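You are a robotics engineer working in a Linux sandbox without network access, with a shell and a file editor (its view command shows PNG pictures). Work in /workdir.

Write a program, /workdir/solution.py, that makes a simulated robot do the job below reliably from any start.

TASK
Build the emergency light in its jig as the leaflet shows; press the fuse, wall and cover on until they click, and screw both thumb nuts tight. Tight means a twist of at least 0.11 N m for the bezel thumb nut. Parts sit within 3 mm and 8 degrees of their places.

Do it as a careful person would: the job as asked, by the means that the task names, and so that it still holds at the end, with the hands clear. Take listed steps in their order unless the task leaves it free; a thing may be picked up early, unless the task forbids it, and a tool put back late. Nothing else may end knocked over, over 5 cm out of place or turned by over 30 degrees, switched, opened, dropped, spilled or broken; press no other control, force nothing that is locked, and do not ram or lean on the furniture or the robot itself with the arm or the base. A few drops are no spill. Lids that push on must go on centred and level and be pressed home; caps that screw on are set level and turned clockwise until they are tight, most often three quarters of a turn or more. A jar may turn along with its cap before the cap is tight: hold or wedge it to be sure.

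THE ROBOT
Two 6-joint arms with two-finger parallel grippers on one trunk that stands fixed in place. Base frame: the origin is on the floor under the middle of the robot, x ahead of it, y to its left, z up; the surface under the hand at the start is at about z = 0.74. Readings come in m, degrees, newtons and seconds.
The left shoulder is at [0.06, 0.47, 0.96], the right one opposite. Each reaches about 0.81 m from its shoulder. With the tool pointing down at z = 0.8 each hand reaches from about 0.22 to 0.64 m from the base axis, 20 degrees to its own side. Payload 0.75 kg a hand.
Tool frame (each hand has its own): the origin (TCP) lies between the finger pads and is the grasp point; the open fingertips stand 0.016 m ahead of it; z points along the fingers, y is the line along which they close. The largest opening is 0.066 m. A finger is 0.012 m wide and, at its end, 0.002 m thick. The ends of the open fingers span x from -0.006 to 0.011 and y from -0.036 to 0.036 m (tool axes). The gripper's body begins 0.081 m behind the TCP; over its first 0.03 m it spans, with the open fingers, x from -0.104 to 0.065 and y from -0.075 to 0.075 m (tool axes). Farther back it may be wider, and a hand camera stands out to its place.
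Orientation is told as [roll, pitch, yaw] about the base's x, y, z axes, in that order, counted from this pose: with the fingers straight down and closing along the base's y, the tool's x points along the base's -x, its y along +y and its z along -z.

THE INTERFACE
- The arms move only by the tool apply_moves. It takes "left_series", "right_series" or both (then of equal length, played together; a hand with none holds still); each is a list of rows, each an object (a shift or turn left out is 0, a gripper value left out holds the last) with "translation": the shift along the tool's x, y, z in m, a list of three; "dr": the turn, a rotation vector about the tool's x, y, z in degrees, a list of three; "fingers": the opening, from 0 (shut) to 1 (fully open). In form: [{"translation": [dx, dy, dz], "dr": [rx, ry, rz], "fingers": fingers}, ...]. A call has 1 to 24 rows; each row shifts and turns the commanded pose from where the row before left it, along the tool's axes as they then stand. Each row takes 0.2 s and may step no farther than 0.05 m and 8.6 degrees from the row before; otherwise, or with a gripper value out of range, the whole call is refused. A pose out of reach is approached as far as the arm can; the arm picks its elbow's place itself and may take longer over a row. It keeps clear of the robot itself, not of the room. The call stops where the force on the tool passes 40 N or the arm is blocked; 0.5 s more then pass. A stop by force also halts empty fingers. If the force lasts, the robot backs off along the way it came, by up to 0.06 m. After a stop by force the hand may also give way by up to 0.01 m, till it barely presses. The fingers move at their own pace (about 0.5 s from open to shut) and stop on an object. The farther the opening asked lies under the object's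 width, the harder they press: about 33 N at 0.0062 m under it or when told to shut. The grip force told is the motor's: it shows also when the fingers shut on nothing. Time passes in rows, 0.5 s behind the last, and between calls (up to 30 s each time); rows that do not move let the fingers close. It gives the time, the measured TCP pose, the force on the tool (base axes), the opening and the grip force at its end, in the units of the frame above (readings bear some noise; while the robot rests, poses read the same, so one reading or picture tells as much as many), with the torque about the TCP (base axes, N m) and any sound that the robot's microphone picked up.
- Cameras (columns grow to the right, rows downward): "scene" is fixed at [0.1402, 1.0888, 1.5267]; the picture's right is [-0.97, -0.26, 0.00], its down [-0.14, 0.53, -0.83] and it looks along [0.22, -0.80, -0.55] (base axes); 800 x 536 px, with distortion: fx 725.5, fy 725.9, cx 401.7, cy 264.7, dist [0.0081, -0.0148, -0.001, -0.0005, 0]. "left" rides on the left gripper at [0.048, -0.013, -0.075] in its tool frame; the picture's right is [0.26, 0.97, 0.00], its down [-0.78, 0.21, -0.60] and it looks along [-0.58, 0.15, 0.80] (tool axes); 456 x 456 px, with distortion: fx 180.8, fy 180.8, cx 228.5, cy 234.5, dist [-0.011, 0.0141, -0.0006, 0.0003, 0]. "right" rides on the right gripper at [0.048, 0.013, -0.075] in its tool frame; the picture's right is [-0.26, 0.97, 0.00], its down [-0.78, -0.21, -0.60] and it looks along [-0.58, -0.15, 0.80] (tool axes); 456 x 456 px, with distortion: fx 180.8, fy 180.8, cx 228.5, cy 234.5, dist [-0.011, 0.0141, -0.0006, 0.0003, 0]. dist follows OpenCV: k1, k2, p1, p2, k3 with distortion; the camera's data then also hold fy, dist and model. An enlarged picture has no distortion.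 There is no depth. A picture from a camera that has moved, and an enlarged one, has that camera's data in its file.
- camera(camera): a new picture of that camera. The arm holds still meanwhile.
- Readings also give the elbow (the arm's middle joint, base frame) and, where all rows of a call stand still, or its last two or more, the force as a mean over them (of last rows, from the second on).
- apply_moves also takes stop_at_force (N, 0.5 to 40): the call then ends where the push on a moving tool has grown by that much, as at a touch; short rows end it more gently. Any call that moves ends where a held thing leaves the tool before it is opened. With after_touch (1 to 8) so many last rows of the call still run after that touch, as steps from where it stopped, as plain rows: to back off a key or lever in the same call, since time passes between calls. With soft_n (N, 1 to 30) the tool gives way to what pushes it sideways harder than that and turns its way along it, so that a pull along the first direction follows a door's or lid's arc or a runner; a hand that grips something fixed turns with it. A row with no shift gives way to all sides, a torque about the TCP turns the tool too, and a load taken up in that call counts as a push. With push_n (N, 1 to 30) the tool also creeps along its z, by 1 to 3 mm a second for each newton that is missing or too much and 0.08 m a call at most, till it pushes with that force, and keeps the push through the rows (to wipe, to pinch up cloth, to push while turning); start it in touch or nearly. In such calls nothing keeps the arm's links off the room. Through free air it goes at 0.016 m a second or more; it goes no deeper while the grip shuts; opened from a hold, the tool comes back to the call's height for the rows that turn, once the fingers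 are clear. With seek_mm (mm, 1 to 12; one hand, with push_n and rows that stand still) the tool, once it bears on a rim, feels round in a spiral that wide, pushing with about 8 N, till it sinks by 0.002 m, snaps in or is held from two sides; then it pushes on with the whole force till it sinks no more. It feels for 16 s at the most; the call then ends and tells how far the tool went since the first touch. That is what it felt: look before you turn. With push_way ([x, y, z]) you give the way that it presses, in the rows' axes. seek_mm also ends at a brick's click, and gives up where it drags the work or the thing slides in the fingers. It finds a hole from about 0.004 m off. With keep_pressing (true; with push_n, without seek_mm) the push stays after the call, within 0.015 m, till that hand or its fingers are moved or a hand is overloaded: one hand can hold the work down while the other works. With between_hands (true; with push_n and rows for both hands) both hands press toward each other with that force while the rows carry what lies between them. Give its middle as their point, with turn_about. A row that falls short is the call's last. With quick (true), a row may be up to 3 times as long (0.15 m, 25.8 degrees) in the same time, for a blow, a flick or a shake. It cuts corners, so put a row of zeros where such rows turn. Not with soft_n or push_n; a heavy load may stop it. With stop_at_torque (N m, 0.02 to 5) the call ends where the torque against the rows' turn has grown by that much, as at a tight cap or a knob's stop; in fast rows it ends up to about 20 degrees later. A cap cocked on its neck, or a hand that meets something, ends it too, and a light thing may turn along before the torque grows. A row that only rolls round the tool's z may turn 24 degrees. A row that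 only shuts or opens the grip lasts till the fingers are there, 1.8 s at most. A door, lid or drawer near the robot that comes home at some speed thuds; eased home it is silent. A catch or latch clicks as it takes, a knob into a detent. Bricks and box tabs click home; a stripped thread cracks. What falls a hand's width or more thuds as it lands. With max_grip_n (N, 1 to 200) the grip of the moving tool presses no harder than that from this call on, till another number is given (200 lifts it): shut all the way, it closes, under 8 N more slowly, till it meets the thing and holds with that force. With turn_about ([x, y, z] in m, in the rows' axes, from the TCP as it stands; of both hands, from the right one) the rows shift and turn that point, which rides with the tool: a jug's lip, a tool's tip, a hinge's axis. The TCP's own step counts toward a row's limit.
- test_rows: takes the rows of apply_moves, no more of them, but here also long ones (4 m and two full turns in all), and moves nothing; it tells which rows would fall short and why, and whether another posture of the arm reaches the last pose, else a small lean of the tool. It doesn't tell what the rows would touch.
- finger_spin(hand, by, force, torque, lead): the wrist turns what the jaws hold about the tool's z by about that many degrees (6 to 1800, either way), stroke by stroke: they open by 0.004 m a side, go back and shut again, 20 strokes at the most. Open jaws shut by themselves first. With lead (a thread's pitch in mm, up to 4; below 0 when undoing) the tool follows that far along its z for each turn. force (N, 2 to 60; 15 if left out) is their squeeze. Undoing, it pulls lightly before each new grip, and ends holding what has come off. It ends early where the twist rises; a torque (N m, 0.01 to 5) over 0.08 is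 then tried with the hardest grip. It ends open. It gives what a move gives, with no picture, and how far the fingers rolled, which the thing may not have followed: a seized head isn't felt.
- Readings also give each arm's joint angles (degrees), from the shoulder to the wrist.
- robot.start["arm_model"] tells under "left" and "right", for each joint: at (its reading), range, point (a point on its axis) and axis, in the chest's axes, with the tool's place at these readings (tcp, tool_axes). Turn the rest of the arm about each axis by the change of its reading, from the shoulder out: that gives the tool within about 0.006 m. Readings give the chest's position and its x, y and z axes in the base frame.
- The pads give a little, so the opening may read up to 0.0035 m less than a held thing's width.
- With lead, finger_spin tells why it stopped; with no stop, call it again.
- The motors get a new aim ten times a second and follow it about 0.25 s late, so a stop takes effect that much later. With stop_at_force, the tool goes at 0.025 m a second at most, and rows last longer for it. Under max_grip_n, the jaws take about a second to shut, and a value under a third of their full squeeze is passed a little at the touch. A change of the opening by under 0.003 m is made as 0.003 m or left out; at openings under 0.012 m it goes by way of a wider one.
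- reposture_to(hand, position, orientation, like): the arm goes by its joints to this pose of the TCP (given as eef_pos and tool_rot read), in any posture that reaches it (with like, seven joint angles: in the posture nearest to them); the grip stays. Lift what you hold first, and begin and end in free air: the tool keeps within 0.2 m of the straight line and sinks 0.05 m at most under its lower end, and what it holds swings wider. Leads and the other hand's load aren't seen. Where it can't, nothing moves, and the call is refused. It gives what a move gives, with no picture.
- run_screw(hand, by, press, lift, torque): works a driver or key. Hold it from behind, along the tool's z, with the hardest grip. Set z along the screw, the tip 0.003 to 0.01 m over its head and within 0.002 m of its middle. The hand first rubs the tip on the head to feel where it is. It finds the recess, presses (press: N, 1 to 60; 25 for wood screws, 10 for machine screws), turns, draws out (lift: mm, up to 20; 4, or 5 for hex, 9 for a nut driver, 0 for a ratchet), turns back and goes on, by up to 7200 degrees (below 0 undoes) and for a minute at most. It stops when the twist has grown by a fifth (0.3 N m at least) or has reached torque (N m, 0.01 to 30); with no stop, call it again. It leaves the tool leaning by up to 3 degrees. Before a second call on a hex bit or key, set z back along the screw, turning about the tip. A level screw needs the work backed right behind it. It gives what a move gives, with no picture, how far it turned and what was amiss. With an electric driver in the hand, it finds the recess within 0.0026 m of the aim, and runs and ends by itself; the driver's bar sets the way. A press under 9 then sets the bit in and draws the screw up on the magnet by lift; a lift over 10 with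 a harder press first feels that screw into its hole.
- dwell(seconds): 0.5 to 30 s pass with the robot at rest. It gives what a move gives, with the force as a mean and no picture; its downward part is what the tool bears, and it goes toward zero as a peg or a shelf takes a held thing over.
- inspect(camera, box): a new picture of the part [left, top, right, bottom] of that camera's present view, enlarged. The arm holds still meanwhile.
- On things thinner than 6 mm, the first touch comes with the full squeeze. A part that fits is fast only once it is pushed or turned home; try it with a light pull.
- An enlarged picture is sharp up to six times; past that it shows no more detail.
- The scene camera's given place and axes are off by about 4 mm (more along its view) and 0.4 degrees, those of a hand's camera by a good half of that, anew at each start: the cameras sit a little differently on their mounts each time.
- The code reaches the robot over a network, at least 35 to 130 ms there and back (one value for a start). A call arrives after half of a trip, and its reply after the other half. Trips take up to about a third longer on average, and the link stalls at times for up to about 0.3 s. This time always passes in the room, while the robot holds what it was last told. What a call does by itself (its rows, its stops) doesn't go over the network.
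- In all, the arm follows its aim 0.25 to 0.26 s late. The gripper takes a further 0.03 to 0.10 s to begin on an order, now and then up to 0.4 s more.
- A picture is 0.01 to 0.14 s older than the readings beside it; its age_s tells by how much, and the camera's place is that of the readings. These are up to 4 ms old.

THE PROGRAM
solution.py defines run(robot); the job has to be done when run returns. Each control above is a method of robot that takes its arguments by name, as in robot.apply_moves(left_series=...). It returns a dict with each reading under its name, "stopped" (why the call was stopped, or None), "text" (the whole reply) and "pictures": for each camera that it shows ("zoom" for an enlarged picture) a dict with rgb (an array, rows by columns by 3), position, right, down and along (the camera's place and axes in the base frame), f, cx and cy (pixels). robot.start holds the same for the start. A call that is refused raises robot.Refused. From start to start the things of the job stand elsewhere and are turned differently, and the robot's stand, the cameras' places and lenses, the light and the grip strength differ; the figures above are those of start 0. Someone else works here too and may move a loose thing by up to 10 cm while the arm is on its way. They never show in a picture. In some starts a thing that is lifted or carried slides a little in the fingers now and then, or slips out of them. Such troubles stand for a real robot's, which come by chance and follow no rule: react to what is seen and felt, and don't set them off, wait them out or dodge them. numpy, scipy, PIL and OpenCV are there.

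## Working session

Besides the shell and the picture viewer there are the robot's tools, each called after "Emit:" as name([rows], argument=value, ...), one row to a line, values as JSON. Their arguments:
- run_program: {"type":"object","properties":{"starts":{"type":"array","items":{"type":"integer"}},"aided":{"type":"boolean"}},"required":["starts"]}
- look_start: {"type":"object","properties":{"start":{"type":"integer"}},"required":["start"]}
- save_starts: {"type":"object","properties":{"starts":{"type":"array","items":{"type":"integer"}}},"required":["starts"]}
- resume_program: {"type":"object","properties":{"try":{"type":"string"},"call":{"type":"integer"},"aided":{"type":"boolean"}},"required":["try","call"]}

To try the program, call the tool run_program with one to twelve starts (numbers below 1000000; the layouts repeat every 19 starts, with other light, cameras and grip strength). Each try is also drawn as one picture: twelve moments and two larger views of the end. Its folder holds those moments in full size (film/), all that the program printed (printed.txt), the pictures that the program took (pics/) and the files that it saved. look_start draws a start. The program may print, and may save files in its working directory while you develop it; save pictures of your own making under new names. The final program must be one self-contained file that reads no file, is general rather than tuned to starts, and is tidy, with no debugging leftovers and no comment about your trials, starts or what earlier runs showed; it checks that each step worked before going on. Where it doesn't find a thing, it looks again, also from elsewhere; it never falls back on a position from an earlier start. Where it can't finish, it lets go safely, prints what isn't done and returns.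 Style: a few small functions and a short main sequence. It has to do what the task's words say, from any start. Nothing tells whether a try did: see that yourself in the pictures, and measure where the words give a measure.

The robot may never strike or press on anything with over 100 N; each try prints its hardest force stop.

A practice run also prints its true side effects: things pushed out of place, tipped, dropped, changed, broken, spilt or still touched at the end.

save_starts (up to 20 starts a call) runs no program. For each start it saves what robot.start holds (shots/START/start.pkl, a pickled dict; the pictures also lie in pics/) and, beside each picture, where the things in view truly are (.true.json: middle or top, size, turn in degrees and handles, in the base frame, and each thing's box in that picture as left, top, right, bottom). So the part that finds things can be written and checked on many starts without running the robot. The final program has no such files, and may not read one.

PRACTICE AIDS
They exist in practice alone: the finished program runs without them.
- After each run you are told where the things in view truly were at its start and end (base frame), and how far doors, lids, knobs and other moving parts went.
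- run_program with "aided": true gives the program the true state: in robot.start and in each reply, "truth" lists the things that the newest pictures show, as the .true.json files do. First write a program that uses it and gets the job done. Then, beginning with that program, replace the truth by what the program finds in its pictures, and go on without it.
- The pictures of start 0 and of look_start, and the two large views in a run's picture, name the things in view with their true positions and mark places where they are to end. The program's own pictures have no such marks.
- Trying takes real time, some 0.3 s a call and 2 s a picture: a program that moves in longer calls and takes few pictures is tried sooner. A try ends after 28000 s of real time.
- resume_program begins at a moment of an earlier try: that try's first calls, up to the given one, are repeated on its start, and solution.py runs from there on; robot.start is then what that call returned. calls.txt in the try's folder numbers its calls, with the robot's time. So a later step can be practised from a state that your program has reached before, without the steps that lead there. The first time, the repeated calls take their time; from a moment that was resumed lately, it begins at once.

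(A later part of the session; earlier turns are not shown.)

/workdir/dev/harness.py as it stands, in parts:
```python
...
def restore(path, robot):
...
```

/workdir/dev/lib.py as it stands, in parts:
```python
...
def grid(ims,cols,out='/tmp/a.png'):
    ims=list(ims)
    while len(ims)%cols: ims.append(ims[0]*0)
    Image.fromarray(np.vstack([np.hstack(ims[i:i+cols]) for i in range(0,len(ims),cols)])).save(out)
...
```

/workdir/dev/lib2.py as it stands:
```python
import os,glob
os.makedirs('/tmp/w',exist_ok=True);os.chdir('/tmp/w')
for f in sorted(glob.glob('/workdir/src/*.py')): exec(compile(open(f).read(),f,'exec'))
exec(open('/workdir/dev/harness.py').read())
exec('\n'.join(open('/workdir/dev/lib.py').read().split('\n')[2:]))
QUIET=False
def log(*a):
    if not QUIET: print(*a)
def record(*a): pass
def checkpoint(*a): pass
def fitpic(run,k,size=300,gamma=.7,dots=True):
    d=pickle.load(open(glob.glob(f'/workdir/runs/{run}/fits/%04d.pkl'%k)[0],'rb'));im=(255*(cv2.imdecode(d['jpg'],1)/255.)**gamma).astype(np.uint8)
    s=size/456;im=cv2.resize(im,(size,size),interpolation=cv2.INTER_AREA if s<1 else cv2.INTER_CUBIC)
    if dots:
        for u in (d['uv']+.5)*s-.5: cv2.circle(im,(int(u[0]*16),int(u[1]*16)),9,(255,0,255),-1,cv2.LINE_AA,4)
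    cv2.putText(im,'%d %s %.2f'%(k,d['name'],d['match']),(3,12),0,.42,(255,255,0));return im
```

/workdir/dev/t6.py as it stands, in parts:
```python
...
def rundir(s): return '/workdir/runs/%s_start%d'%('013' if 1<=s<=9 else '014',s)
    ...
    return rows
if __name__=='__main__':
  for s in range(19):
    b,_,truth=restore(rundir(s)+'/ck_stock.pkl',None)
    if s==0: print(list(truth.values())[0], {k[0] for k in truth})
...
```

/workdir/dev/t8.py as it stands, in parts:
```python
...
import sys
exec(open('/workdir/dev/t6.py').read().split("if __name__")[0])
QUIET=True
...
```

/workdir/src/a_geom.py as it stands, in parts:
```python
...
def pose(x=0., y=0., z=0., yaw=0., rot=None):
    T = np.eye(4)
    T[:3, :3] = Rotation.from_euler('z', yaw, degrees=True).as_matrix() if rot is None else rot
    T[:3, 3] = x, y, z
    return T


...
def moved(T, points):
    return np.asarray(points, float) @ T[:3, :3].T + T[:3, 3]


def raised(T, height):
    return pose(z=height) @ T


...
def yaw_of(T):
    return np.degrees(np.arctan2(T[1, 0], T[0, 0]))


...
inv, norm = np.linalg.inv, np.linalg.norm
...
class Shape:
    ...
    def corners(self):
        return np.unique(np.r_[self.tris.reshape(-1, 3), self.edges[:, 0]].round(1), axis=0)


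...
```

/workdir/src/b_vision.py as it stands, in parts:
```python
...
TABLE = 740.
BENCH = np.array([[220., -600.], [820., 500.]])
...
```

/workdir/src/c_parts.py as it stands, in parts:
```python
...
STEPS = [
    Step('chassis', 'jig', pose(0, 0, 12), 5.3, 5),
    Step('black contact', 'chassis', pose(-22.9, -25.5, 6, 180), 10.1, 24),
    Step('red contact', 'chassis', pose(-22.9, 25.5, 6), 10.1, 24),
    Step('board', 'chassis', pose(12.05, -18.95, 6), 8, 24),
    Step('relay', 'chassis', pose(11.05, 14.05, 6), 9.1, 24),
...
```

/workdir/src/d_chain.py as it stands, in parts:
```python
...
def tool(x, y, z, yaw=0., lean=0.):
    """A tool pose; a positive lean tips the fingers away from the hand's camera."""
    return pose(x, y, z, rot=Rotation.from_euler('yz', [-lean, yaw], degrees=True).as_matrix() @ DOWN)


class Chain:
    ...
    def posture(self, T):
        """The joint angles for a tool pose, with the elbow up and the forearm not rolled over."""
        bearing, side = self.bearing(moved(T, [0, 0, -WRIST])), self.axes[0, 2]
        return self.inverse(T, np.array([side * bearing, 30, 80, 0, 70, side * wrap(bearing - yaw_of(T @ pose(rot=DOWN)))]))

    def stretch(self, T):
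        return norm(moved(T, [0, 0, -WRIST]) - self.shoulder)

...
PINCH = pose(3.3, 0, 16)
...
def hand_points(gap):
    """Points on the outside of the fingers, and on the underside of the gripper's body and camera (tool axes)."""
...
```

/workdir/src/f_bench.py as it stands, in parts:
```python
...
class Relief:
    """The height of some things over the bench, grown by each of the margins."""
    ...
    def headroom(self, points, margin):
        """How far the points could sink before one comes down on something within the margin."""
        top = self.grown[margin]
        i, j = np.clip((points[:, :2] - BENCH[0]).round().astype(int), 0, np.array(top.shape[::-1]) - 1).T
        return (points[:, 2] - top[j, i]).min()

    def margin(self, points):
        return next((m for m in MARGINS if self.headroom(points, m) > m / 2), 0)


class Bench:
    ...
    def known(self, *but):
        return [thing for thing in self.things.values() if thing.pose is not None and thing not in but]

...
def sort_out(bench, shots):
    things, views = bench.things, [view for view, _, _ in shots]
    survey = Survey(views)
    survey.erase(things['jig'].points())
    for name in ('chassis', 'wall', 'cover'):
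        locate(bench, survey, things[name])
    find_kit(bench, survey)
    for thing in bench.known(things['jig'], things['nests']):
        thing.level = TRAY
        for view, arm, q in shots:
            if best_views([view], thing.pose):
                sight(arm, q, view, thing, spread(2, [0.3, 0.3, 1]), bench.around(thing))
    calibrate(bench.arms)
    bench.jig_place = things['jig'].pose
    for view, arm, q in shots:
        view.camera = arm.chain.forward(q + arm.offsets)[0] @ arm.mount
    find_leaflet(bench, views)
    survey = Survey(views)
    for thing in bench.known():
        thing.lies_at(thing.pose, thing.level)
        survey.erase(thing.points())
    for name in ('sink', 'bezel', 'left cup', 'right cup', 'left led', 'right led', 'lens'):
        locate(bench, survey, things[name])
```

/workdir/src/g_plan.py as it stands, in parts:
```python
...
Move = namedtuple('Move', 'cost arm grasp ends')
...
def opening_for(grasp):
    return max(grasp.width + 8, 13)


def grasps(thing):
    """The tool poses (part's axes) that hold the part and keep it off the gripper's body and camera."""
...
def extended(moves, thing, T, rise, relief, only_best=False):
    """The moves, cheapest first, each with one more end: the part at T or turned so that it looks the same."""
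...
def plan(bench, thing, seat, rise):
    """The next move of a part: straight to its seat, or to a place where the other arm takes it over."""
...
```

```bash
cd /workdir; cat > dev/t5.py <<'E'
import sys
exec(open('/workdir/dev/t6.py').read().split("if __name__")[0])
QUIET=True
def free_places(bench,thing):
    r=Relief(bench.known(thing));low, high = thing.corners.min(0), thing.corners.max(0)
    foot = np.mgrid[low[0]:high[0]:9j, low[1]:high[1]:5j, 0:1].reshape(3, -1).T
    shoulders = np.array([arm.chain.shoulder[:2] for arm in bench.arms])
    for x, y in sorted(np.mgrid[280:480:12, -200:201:12].reshape(2, -1).T, key=lambda p: norm(p - shoulders, axis=1).max()):
        for yaw in range(0, thing.kind.period, 30):
            P = moved(pose(x, y, 740, yaw), foot)
            if P[:, 0].min() > 275 and r.headroom(P,8)>0: yield pose(x, y, TABLE + 2, yaw)
for s in map(int,sys.argv[1:]):
    b,_,_=restore(rundir(s)+'/ck_stock.pkl',None);T=b.things;t0=time.time()
    out=[]
    for st in STEPS:
        t=T[st.part];seat=T[st.base].pose@st.seat
        txt=st.part.replace('left ','l').replace('right ','r')[:4]+':'
        for k in range(2):
            try: m=plan(b,t,seat,st.drop)
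            except Mishap: txt+='FAIL';break
            txt+='%s%d(%.0f)'%(m.arm.side[0].upper(),m.grasp.lean,m.cost);t.pose=m.ends[1]
            if norm((t.pose-seat)[:3,3])<1: break
            txt+='>'
        t.pose=seat;out.append(txt)
    print(s,' '.join(out),'%.0fs'%(time.time()-t0),flush=True)
E
export OMP_NUM_THREADS=1 OPENBLAS_NUM_THREADS=1
(timeout 560 python dev/t5.py 0 1 2 3 4 5 6 7 8 9 > /tmp/o1 2>&1 &  timeout 560 python dev/t5.py 10 11 12 13 14 15 16 17 18 >/tmp/o2 2>&1; wait); cat /tmp/o1 /tmp/o2
```

```text
0 chas:L10(1) blac:R30(3) red :R10(1)>L25(1) boar:R25(2) rela:R30(3) fuse:R15(2) capa:R15(1) wall:L15(1) sock:R15(2) swit:R15(1) cove:L20(2) sink:R25(3) lled:L20(2) rled:L25(3) lcup:L20(1) rcup:R35(3) lens:L25(2) beze:R30(3) lnut:R40(4) rnut:R15(1) 7s
1 chas:L10(1) blac:R30(3) red :R10(1)>L25(1) boar:R25(2) rela:R30(4) fuse:R15(2) capa:R15(2) wall:L10(2) sock:R15(2) swit:R20(2) cove:L20(2) sink:L15(2) lled:L15(2) rled:L25(3) lcup:L20(1) rcup:L25(2) lens:L25(2) beze:R35(3) lnut:R40(4) rnut:R20(1) 7s
2 chas:L15(1) blac:R10(2) red :R15(1) boar:R10(1) rela:R5(1) fuse:R5(1) capa:R5(1) wall:L15(1) sock:R5(2) swit:R5(1) cove:L20(2) sink:L15(2) lled:L15(2) rled:L25(3) lcup:R15(1) rcup:L25(2) lens:L25(2) beze:R10(1) lnut:R20(1) rnut:R10(0) 7s
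3 chas:L5(1) blac:R20(2) red :R30(3) boar:R15(1) rela:R20(2) fuse:R5(1) capa:R10(1) wall:L5(1) sock:R5(2) swit:R10(1) cove:L15(2) sink:L10(1) lled:L10(2) rled:L15(2) lcup:L10(0) rcup:L15(1) lens:R25(1) beze:R20(2) lnut:R30(3) rnut:R10(0) 7s
4 chas:L15(1) blac:R10(2) red :R20(1) boar:R5(1) rela:R10(1) fuse:R5(1) capa:R5(1) wall:L15(1) sock:R5(2) swit:R5(1) cove:L15(2) sink:L15(2) lled:L15(2) rled:L25(3) lcup:L15(1) rcup:L25(2) lens:FAIL beze:R10(1) lnut:R20(2) rnut:R5(1) 9s
5 chas:L15(1) blac:R30(3) red :R10(1)>L25(1) boar:R25(2) rela:R35(4) fuse:R15(2) capa:R20(2) wall:L15(1) sock:R20(2) swit:R20(2) cove:L20(2) sink:R30(4) lled:L15(2) rled:L25(3) lcup:L40(3) rcup:L25(2) lens:L25(2) beze:R35(3) lnut:R40(4) rnut:R20(1) 8s
6 chas:L15(1) blac:R5(2) red :R15(1) boar:R10(1) rela:R5(1) fuse:R5(1) capa:R5(1) wall:L15(1) sock:R5(1) swit:R5(1) cove:L20(2) sink:L15(2) lled:L20(2) rled:L25(3) lcup:L20(1) rcup:L25(2) lens:L25(2) beze:R10(1) lnut:R20(1) rnut:R5(1) 7s
7 chas:L25(3) blac:R15(2) red :R25(2) boar:R10(1) rela:R15(2) fuse:R5(1) capa:R5(1) wall:L25(2) sock:R5(1) swit:R5(1) cove:L20(4) sink:L-25(8) lled:L25(3) rled:L30(3) lcup:FAIL rcup:L30(3) lens:R20(1) beze:R20(2) lnut:R25(2) rnut:R10(0) 9s
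8 chas:L30(3) blac:R50(6) red :R10(1)>L30(3) boar:R40(4) rela:FAIL fuse:R25(3) capa:R25(2) wall:L25(2) sock:R25(3) swit:R30(3) cove:L0(2)>L30(3) sink:L30(5) lled:L25(3) rled:L30(3) lcup:L25(1) rcup:FAIL lens:L30(4) beze:R40(5) lnut:R45(5) rnut:R25(2) 9s
9 chas:L25(3) blac:R15(2) red :R30(2) boar:R10(1) rela:R15(2) fuse:R5(1) capa:R5(1) wall:L25(2) sock:R5(1) swit:R5(1) cove:L20(4) sink:FAIL lled:L25(3) rled:L35(4) lcup:R20(1) rcup:L30(3) lens:L35(4) beze:R20(2) lnut:R30(2) rnut:R10(0) 7s
10 chas:L5(1) blac:R20(2) red :R30(2) boar:R15(1) rela:R20(2) fuse:R5(1) capa:R10(1) wall:L5(1) sock:R5(2) swit:R10(1) cove:L15(2) sink:L10(1) lled:L0(2) rled:L15(2) lcup:L40(4) rcup:L15(1) lens:L15(1) beze:R20(2) lnut:R30(3) rnut:R10(0) 8s
11 chas:L15(1) blac:R5(2) red :R15(1) boar:R10(1) rela:R5(1) fuse:R5(1) capa:R5(1) wall:L15(1) sock:R5(1) swit:R5(1) cove:L15(2) sink:L15(2) lled:L15(2) rled:L25(3) lcup:R15(1) rcup:L25(2) lens:L25(2) beze:R10(1) lnut:R20(1) rnut:R5(1) 7s
12 chas:L15(2) blac:R5(2) red :R15(1) boar:R5(1) rela:R5(1) fuse:R5(1) capa:R5(1) wall:L15(1) sock:R5(1) swit:R5(1) cove:L20(2) sink:L15(2) lled:L20(2) rled:L25(3) lcup:L20(1) rcup:L25(2) lens:R10(1) beze:R10(1) lnut:R20(1) rnut:R10(0) 7s
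13 chas:FAIL blac:R5(2) red :R20(1) boar:R5(1) rela:R10(1) fuse:R5(1) capa:R5(1) wall:L35(4) sock:R5(1) swit:R5(1) cove:L0(1)>L40(6) sink:R20(3) lled:L35(4) rled:L40(6) lcup:R15(1) rcup:L40(10) lens:L40(6) beze:R10(1) lnut:R20(1) rnut:R10(0) 7s
14 chas:L5(1) blac:R20(2) red :R30(2) boar:R15(1) rela:R20(2) fuse:R5(1) capa:R10(1) wall:L5(1) sock:R5(2) swit:R10(1) cove:L15(2) sink:L10(1) lled:L10(2) rled:L15(2) lcup:L30(2) rcup:L15(1) lens:L15(1) beze:R20(2) lnut:R30(3) rnut:R10(0) 7s
15 chas:L10(1)>R15(1) blac:R5(2) red :R15(1) boar:R10(2) rela:R10(2) fuse:R5(1) capa:R10(1) wall:L10(1)>R10(1) sock:R5(1) swit:R-5(1) cove:FAIL sink:R20(3) lled:FAIL rled:L40(3)>R0(2) lcup:FAIL rcup:L15(1)>R10(0) lens:R15(1) beze:R10(2) lnut:R20(1) rnut:R10(0) 25s
16 chas:L5(1)>R10(1) blac:R5(2) red :R5(1) boar:R5(1) rela:R5(1) fuse:R0(2) capa:R5(1) wall:L40(5) sock:R5(1) swit:R5(1) cove:L40(5) sink:R10(1) lled:L35(4) rled:L45(6) lcup:R10(0) rcup:R35(2) lens:FAIL beze:FAIL lnut:R5(1) rnut:R5(1) 15s
17 chas:L15(1) blac:R30(3) red :R50(6) boar:R20(2) rela:R30(3) fuse:R15(2) capa:R15(1) wall:L15(1) sock:R15(2) swit:R15(1) cove:L20(2) sink:L15(2) lled:L15(2) rled:L35(4) lcup:L15(1) rcup:L25(2) lens:L25(2) beze:R30(3) lnut:R40(4) rnut:R15(1) 5s
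18 chas:L15(1) blac:R30(4) red :R10(1)>L20(1) boar:R25(2) rela:R35(4) fuse:R15(2) capa:R20(2) wall:L10(2) sock:R20(2) swit:R20(2) cove:L15(2) sink:L15(2) lled:L15(2) rled:L20(2) lcup:L15(1) rcup:FAIL lens:L25(2) beze:R35(3) lnut:R40(4) rnut:R20(1) 9s
```

```bash
cd /workdir; cat > dev/t9.py <<'E'
import sys
exec(open('/workdir/dev/t6.py').read().split("if __name__")[0])
QUIET=True
ims=[]
for s,names in [(4,['lens']),(7,['left cup']),(8,['relay','right cup']),(9,['sink']),(13,['chassis']),(15,['cover','left led','left cup']),(16,['lens','bezel']),(18,['right cup'])]:
    b,shots,_=restore(rundir(s)+'/ck_stock.pkl',None);T=b.things
    top=Relief(b.known()).grown[1];im=cv2.applyColorMap(np.clip((top-737)*3,0,255).astype(np.uint8),cv2.COLORMAP_VIRIDIS)[...,::-1].copy()
    for a in b.arms: cv2.circle(im,tuple(int(v) for v in a.chain.shoulder[:2]-BENCH[0]),590,(255,0,0),1)
    for n in names:
        t=T[n];cv2.circle(im,tuple(int(v) for v in t.pose[:2,3]-BENCH[0]),30,(255,255,255),2)
        r=Relief(b.known(t));ms=[Move(0,a,g,()) for a in b.arms for g in grasps(t)]
        f=extended(ms,t,t.pose,20,r)
        print(s,n,t.pose[:3,3],round(yaw_of(t.pose)),[(m.arm.side[0],m.grasp.lean,round(m.cost)) for m in f if m.cost<99][:14], sorted({g.lean for g in grasps(t)})[::100],max(g.lean for g in grasps(t)))
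    im=cv2.resize(np.ascontiguousarray(im.transpose(1,0,2)[::-1,::-1]),None,fx=.5,fy=.5,interpolation=cv2.INTER_AREA);cv2.putText(im,str(s),(5,20),0,.7,(255,255,0),2);ims.append(im)
grid(ims,2)
E
timeout 300 python dev/t9.py
```

```text
4 lens [542.84  26.2  738.02] 157 [('l', 25, 0), ('l', 25, 0), ('l', 30, 0), ('l', 30, 0), ('l', 30, 0), ('l', 30, 0), ('l', 35, 0), ('l', 35, 0), ('l', 35, 0), ('l', 35, 0), ('l', 35, 0), ('l', 35, 0), ('l', 40, 0), ('l', 40, 0)] [-30] 50
7 left cup [585.92 -47.36 740.92] 1 [('r', 35, 0), ('r', 40, 0), ('r', 45, 1), ('r', 50, 1)] [-30] 50
8 relay [ 370.53 -220.95  744.  ] -84 [('r', -30, 0), ('r', -25, 0), ('r', -20, 0), ('r', -15, 0), ('r', -10, 0), ('r', -5, 0), ('r', 0, 0), ('r', -30, 0), ('r', -25, 0), ('r', 5, 0), ('r', -20, 0), ('r', -15, 0), ('r', 10, 0), ('r', -10, 0)] [-30] 50
8 right cup [645.26  61.87 739.86] 1 [] [-30] 50
9 sink [595.07  17.24 739.43] 153 [] [-30] 50
13 chassis [351.92 249.77 744.  ] -90 [('l', -25, 0), ('l', -20, 0), ('l', -15, 0), ('l', -10, 0), ('l', -5, 0), ('l', -30, 0), ('l', 0, 0), ('l', -25, 0), ('l', -20, 0), ('l', -15, 0), ('l', 5, 0), ('l', -10, 0), ('l', 10, 0), ('l', -5, 0)] [-30] 50
15 cover [613.58 194.05 744.  ] -91 [] [-30] 50
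15 left led [597.46   5.49 743.07] -1 [] [-30] 50
15 left cup [ 626.53 -153.53  739.6 ] -1 [('r', 25, 0), ('r', 30, 0), ('r', 35, 0), ('r', 40, 0), ('r', 45, 1), ('r', 50, 1), ('r', -30, 1), ('r', -25, 2)] [-30] 50
16 lens [547.16 -83.64 737.37] 127 [] [-30] 50
16 bezel [ 652.97 -442.07  738.73] 93 [] [-30] 50
18 right cup [585.89  33.33 740.  ] -1 [('l', 40, 0), ('l', 45, 0), ('l', 50, 1)] [-30] 50
```

View /tmp/a.png

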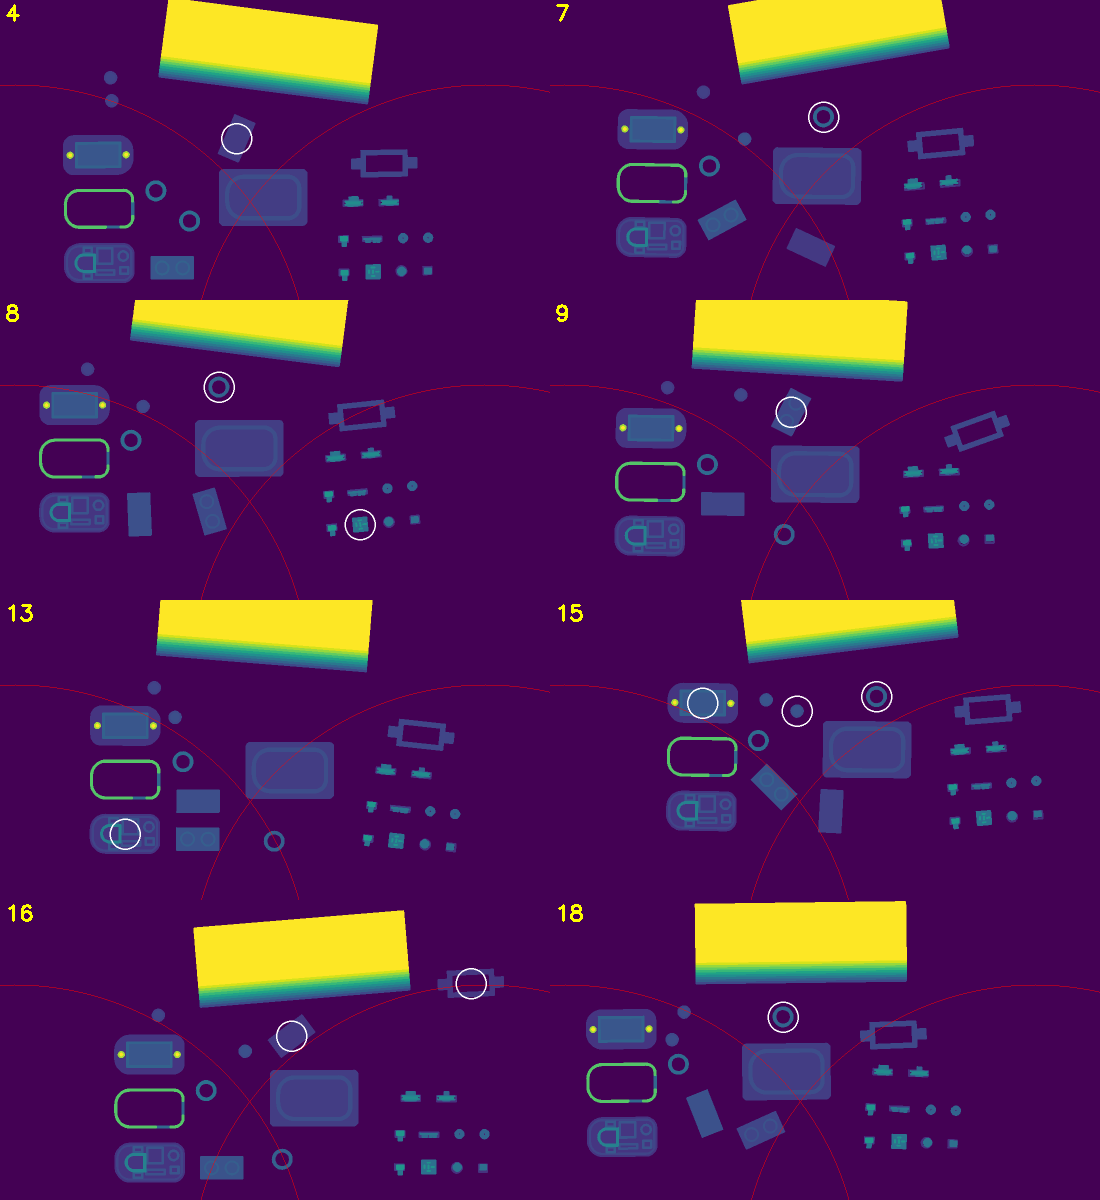

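```bash
cd /workdir; cat > dev/t9.py <<'E'
import sys
exec(open('/workdir/dev/t6.py').read().split("if __name__")[0])
QUIET=True
def why(arm,T,opening,rise,relief):
    st=max(arm.chain.stretch(T), arm.chain.stretch(raised(T, rise)))
    f,bk=hand_points(opening);q=arm.chain.posture(T)
    return st,relief.margin(moved(T,f)),relief.margin(moved(T,bk)),round(relief.headroom(moved(T,bk),4)),q.round().tolist()
for s,n,seat in [(8,'relay',1),(8,'right cup',0),(13,'chassis',1),(15,'cover',0),(15,'left led',0),(16,'lens',0),(16,'bezel',0)]:
    b,shots,_=restore(rundir(s)+'/ck_stock.pkl',None);T=b.things;t=T[n];P=t.pose;rise=20
    if seat:
        for st in STEPS:
            if st.part==n: P=T[st.base].pose@st.seat;rise=st.drop+10;break
            T[st.part].pose=T[st.base].pose@st.seat
    r=Relief(b.known(t));res=[]
    for a in b.arms:
        for g in grasps(t):
            c=[(a.chain.stretch(P@pose(yaw=y)@g.tool),y) for y in range(0,360,t.kind.period)];y=min(c)[1]
            if min(c)[0]<612: res.append((a.side[0],g.lean,(g.tool@PINCH)[:2,3].round().tolist(),*why(a,P@pose(yaw=y)@g.tool,opening_for(g),rise,r)))
    print(s,n,P[:3,3])
    for x in sorted(res,key=lambda x:x[3])[:9]: print('   ',x[:3],round(x[3]),x[4:])
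print(b.arms[0].chain.limits)
E
timeout 300 python dev/t9.py
```

```text
8 relay [536.94   9.83 758.  ]
    ('l', 50, [0.0, 0.0]) 559 (0, 8, 29, [56.0, 61.0, 56.0, -60.0, 47.0, 93.0])
    ('l', 50, [0.0, 0.0]) 563 (0, 8, 43, [32.0, 62.0, 54.0, 59.0, 49.0, -93.0])
    ('l', 45, [0.0, 0.0]) 566 (0, 8, 39, [55.0, 61.0, 53.0, -50.0, 49.0, 84.0])
    ('l', 45, [0.0, 0.0]) 569 (0, 8, 51, [33.0, 62.0, 51.0, 50.0, 51.0, -84.0])
    ('l', 40, [0.0, 0.0]) 573 (0, 8, 48, [54.0, 62.0, 49.0, -42.0, 51.0, 75.0])
    ('r', 50, [0.0, 0.0]) 575 (0, 8, 29, [57.0, 65.0, 48.0, -56.0, 50.0, 88.0])
    ('r', 50, [0.0, 0.0]) 575 (2, 8, 46, [34.0, 65.0, 48.0, 56.0, 50.0, -88.0])
    ('l', 40, [0.0, 0.0]) 577 (0, 8, 49, [34.0, 63.0, 47.0, 42.0, 53.0, -76.0])
    ('r', 45, [0.0, 0.0]) 581 (0, 8, 39, [56.0, 66.0, 44.0, -48.0, 52.0, 80.0])
8 right cup [645.26  61.87 739.86]
    ('l', 50, [0.0, 0.0]) 556 (8, 8, 6, [37.0, 62.0, 58.0, -32.0, 12.0, 37.0])
    ('l', 45, [0.0, 0.0]) 567 (8, 8, 15, [37.0, 64.0, 53.0, -16.0, 20.0, 21.0])
    ('l', 40, [0.0, 0.0]) 580 (8, 8, 23, [36.0, 66.0, 45.0, -10.0, 30.0, 15.0])
    ('l', 35, [0.0, 0.0]) 594 (8, 8, 32, [36.0, 70.0, 34.0, -6.0, 41.0, 11.0])
    ('l', -30, [0.0, 0.0]) 604 (8, 8, 26, [36.0, 77.0, 20.0, -4.0, 54.0, -171.0])
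    ('l', 30, [0.0, 0.0]) 610 (8, 8, 40, [36.0, 82.0, 8.0, -4.0, 60.0, 8.0])
13 chassis [478.71 -80.25 752.  ]
    ('r', 50, [-17.0, 0.0]) 486 (8, 8, 32, [30.0, 48.0, 84.0, 72.0, 44.0, -113.0])
    ('r', 45, [-17.0, 0.0]) 492 (8, 8, 41, [32.0, 47.0, 83.0, 63.0, 42.0, -104.0])
    ('r', 50, [-28.0, 0.0]) 492 (8, 8, 46, [59.0, 49.0, 83.0, -71.0, 44.0, 112.0])
    ('r', 45, [-28.0, 0.0]) 498 (8, 8, 55, [57.0, 48.0, 81.0, -62.0, 42.0, 102.0])
    ('r', 40, [-17.0, 0.0]) 499 (8, 8, 49, [33.0, 47.0, 80.0, 53.0, 42.0, -95.0])
    ('r', 40, [-28.0, 0.0]) 505 (8, 8, 63, [56.0, 48.0, 78.0, -53.0, 42.0, 93.0])
    ('r', 35, [-17.0, 0.0]) 507 (8, 8, 58, [34.0, 47.0, 78.0, 44.0, 43.0, -85.0])
    ('r', -30, [-17.0, 0.0]) 513 (8, 8, 66, [35.0, 47.0, 76.0, 36.0, 45.0, 102.0])
    ('r', 35, [-28.0, 0.0]) 514 (8, 8, 72, [55.0, 48.0, 75.0, -43.0, 43.0, 83.0])
15 cover [613.58 194.05 744.  ]
    ('l', 50, [-18.0, 0.0]) 568 (8, 8, 28, [10.0, 65.0, 52.0, 56.0, 67.0, -106.0])
    ('l', 45, [-18.0, 0.0]) 568 (8, 8, 37, [11.0, 64.0, 52.0, 50.0, 65.0, -102.0])
    ('l', 40, [-18.0, 0.0]) 570 (8, 8, 46, [12.0, 63.0, 51.0, 44.0, 65.0, -98.0])
    ('l', 50, [0.0, 0.0]) 571 (8, 8, 28, [11.0, 66.0, 50.0, 56.0, 66.0, -105.0])
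    ('l', 45, [0.0, 0.0]) 572 (8, 8, 30, [13.0, 65.0, 50.0, 50.0, 65.0, -100.0])
    ('l', 35, [-18.0, 0.0]) 573 (8, 8, 45, [14.0, 63.0, 49.0, 38.0, 65.0, -93.0])
    ('l', 40, [0.0, 0.0]) 574 (8, 8, 35, [14.0, 64.0, 49.0, 44.0, 64.0, -95.0])
    ('l', -30, [-18.0, 0.0]) 575 (8, 8, 45, [15.0, 63.0, 48.0, 32.0, 65.0, 91.0])
    ('l', 30, [-18.0, 0.0]) 576 (8, 8, 43, [15.0, 63.0, 47.0, 32.0, 66.0, -88.0])
15 left led [597.46   5.49 743.07]
    ('l', 50, [0.0, 0.0]) 552 (8, 0, -5, [39.0, 62.0, 60.0, 33.0, 10.0, -37.0])
    ('r', 50, [0.0, 0.0]) 559 (8, 8, 5, [41.0, 63.0, 57.0, 11.0, 11.0, -13.0])
    ('l', 45, [0.0, 0.0]) 563 (8, 8, 4, [39.0, 63.0, 54.0, 16.0, 19.0, -20.0])
    ('r', 45, [0.0, 0.0]) 570 (8, 8, 14, [41.0, 64.0, 51.0, 5.0, 20.0, -7.0])
    ('l', 40, [0.0, 0.0]) 576 (8, 8, 13, [40.0, 65.0, 47.0, 9.0, 28.0, -13.0])
    ('r', 40, [0.0, 0.0]) 583 (8, 8, 23, [41.0, 67.0, 43.0, 3.0, 30.0, -5.0])
    ('l', 35, [0.0, 0.0]) 590 (8, 8, 21, [40.0, 69.0, 37.0, 6.0, 39.0, -10.0])
    ('r', 35, [0.0, 0.0]) 598 (8, 8, 31, [41.0, 72.0, 30.0, 2.0, 43.0, -4.0])
    ('l', -30, [0.0, 0.0]) 600 (8, 0, -18, [40.0, 73.0, 27.0, 4.0, 50.0, 172.0])
16 lens [547.16 -83.64 737.37]
    ('l', 50, [-12.0, 0.0]) 568 (8, 8, 11, [47.0, 66.0, 52.0, 20.0, 13.0, -23.0])
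    ('l', 50, [12.0, 0.0]) 568 (8, 8, 11, [47.0, 66.0, 52.0, 20.0, 13.0, -23.0])
    ('l', 45, [-12.0, 0.0]) 579 (8, 8, 19, [47.0, 68.0, 45.0, 11.0, 22.0, -14.0])
    ('l', 45, [12.0, 0.0]) 579 (8, 8, 19, [47.0, 68.0, 45.0, 11.0, 22.0, -14.0])
    ('l', 50, [0.0, 0.0]) 580 (8, 0, -1, [47.0, 69.0, 45.0, 15.0, 17.0, -19.0])
    ('l', 50, [0.0, 0.0]) 580 (8, 0, -1, [47.0, 69.0, 45.0, 15.0, 17.0, -19.0])
    ('l', 45, [0.0, 0.0]) 591 (8, 8, 7, [48.0, 72.0, 37.0, 9.0, 27.0, -12.0])
    ('l', 45, [0.0, 0.0]) 591 (8, 8, 7, [48.0, 72.0, 37.0, 9.0, 27.0, -12.0])
    ('l', 50, [-12.0, 0.0]) 591 (8, 0, -2, [48.0, 73.0, 36.0, 12.0, 21.0, -15.0])
16 bezel [ 652.97 -442.07  738.73]
    ('r', 5, [-12.0, 0.0]) 594 (8, 8, 85, [2.0, 68.0, 34.0, 5.0, 78.0, -91.0])
    ('r', 5, [12.0, 0.0]) 594 (8, 8, 85, [2.0, 68.0, 34.0, 5.0, 78.0, -91.0])
    ('r', 0, [0.0, 0.0]) 594 (8, 8, 90, [2.0, 68.0, 34.0, 0.0, 78.0, 90.0])
    ('r', 0, [0.0, 0.0]) 594 (8, 8, 90, [2.0, 68.0, 34.0, 0.0, 78.0, 90.0])
    ('r', -5, [-12.0, 0.0]) 594 (8, 8, 92, [2.0, 68.0, 34.0, 5.0, 78.0, 88.0])
    ('r', -5, [12.0, 0.0]) 594 (8, 8, 92, [2.0, 68.0, 34.0, 5.0, 78.0, 88.0])
    ('r', 0, [-12.0, 0.0]) 594 (8, 8, 90, [2.0, 68.0, 34.0, -0.0, 78.0, -91.0])
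    ('r', 0, [12.0, 0.0]) 594 (8, 8, 90, [2.0, 68.0, 34.0, -0.0, 78.0, -91.0])
    ('r', 0, [-12.0, 0.0]) 594 (8, 8, 90, [1.0, 68.0, 34.0, 0.0, 78.0, 89.0])
[[-175.  175.]
 [-104.   70.]
 [   2.  178.]
 [-175.  175.]
 [-105.  126.]
 [-175.  175.]]
```

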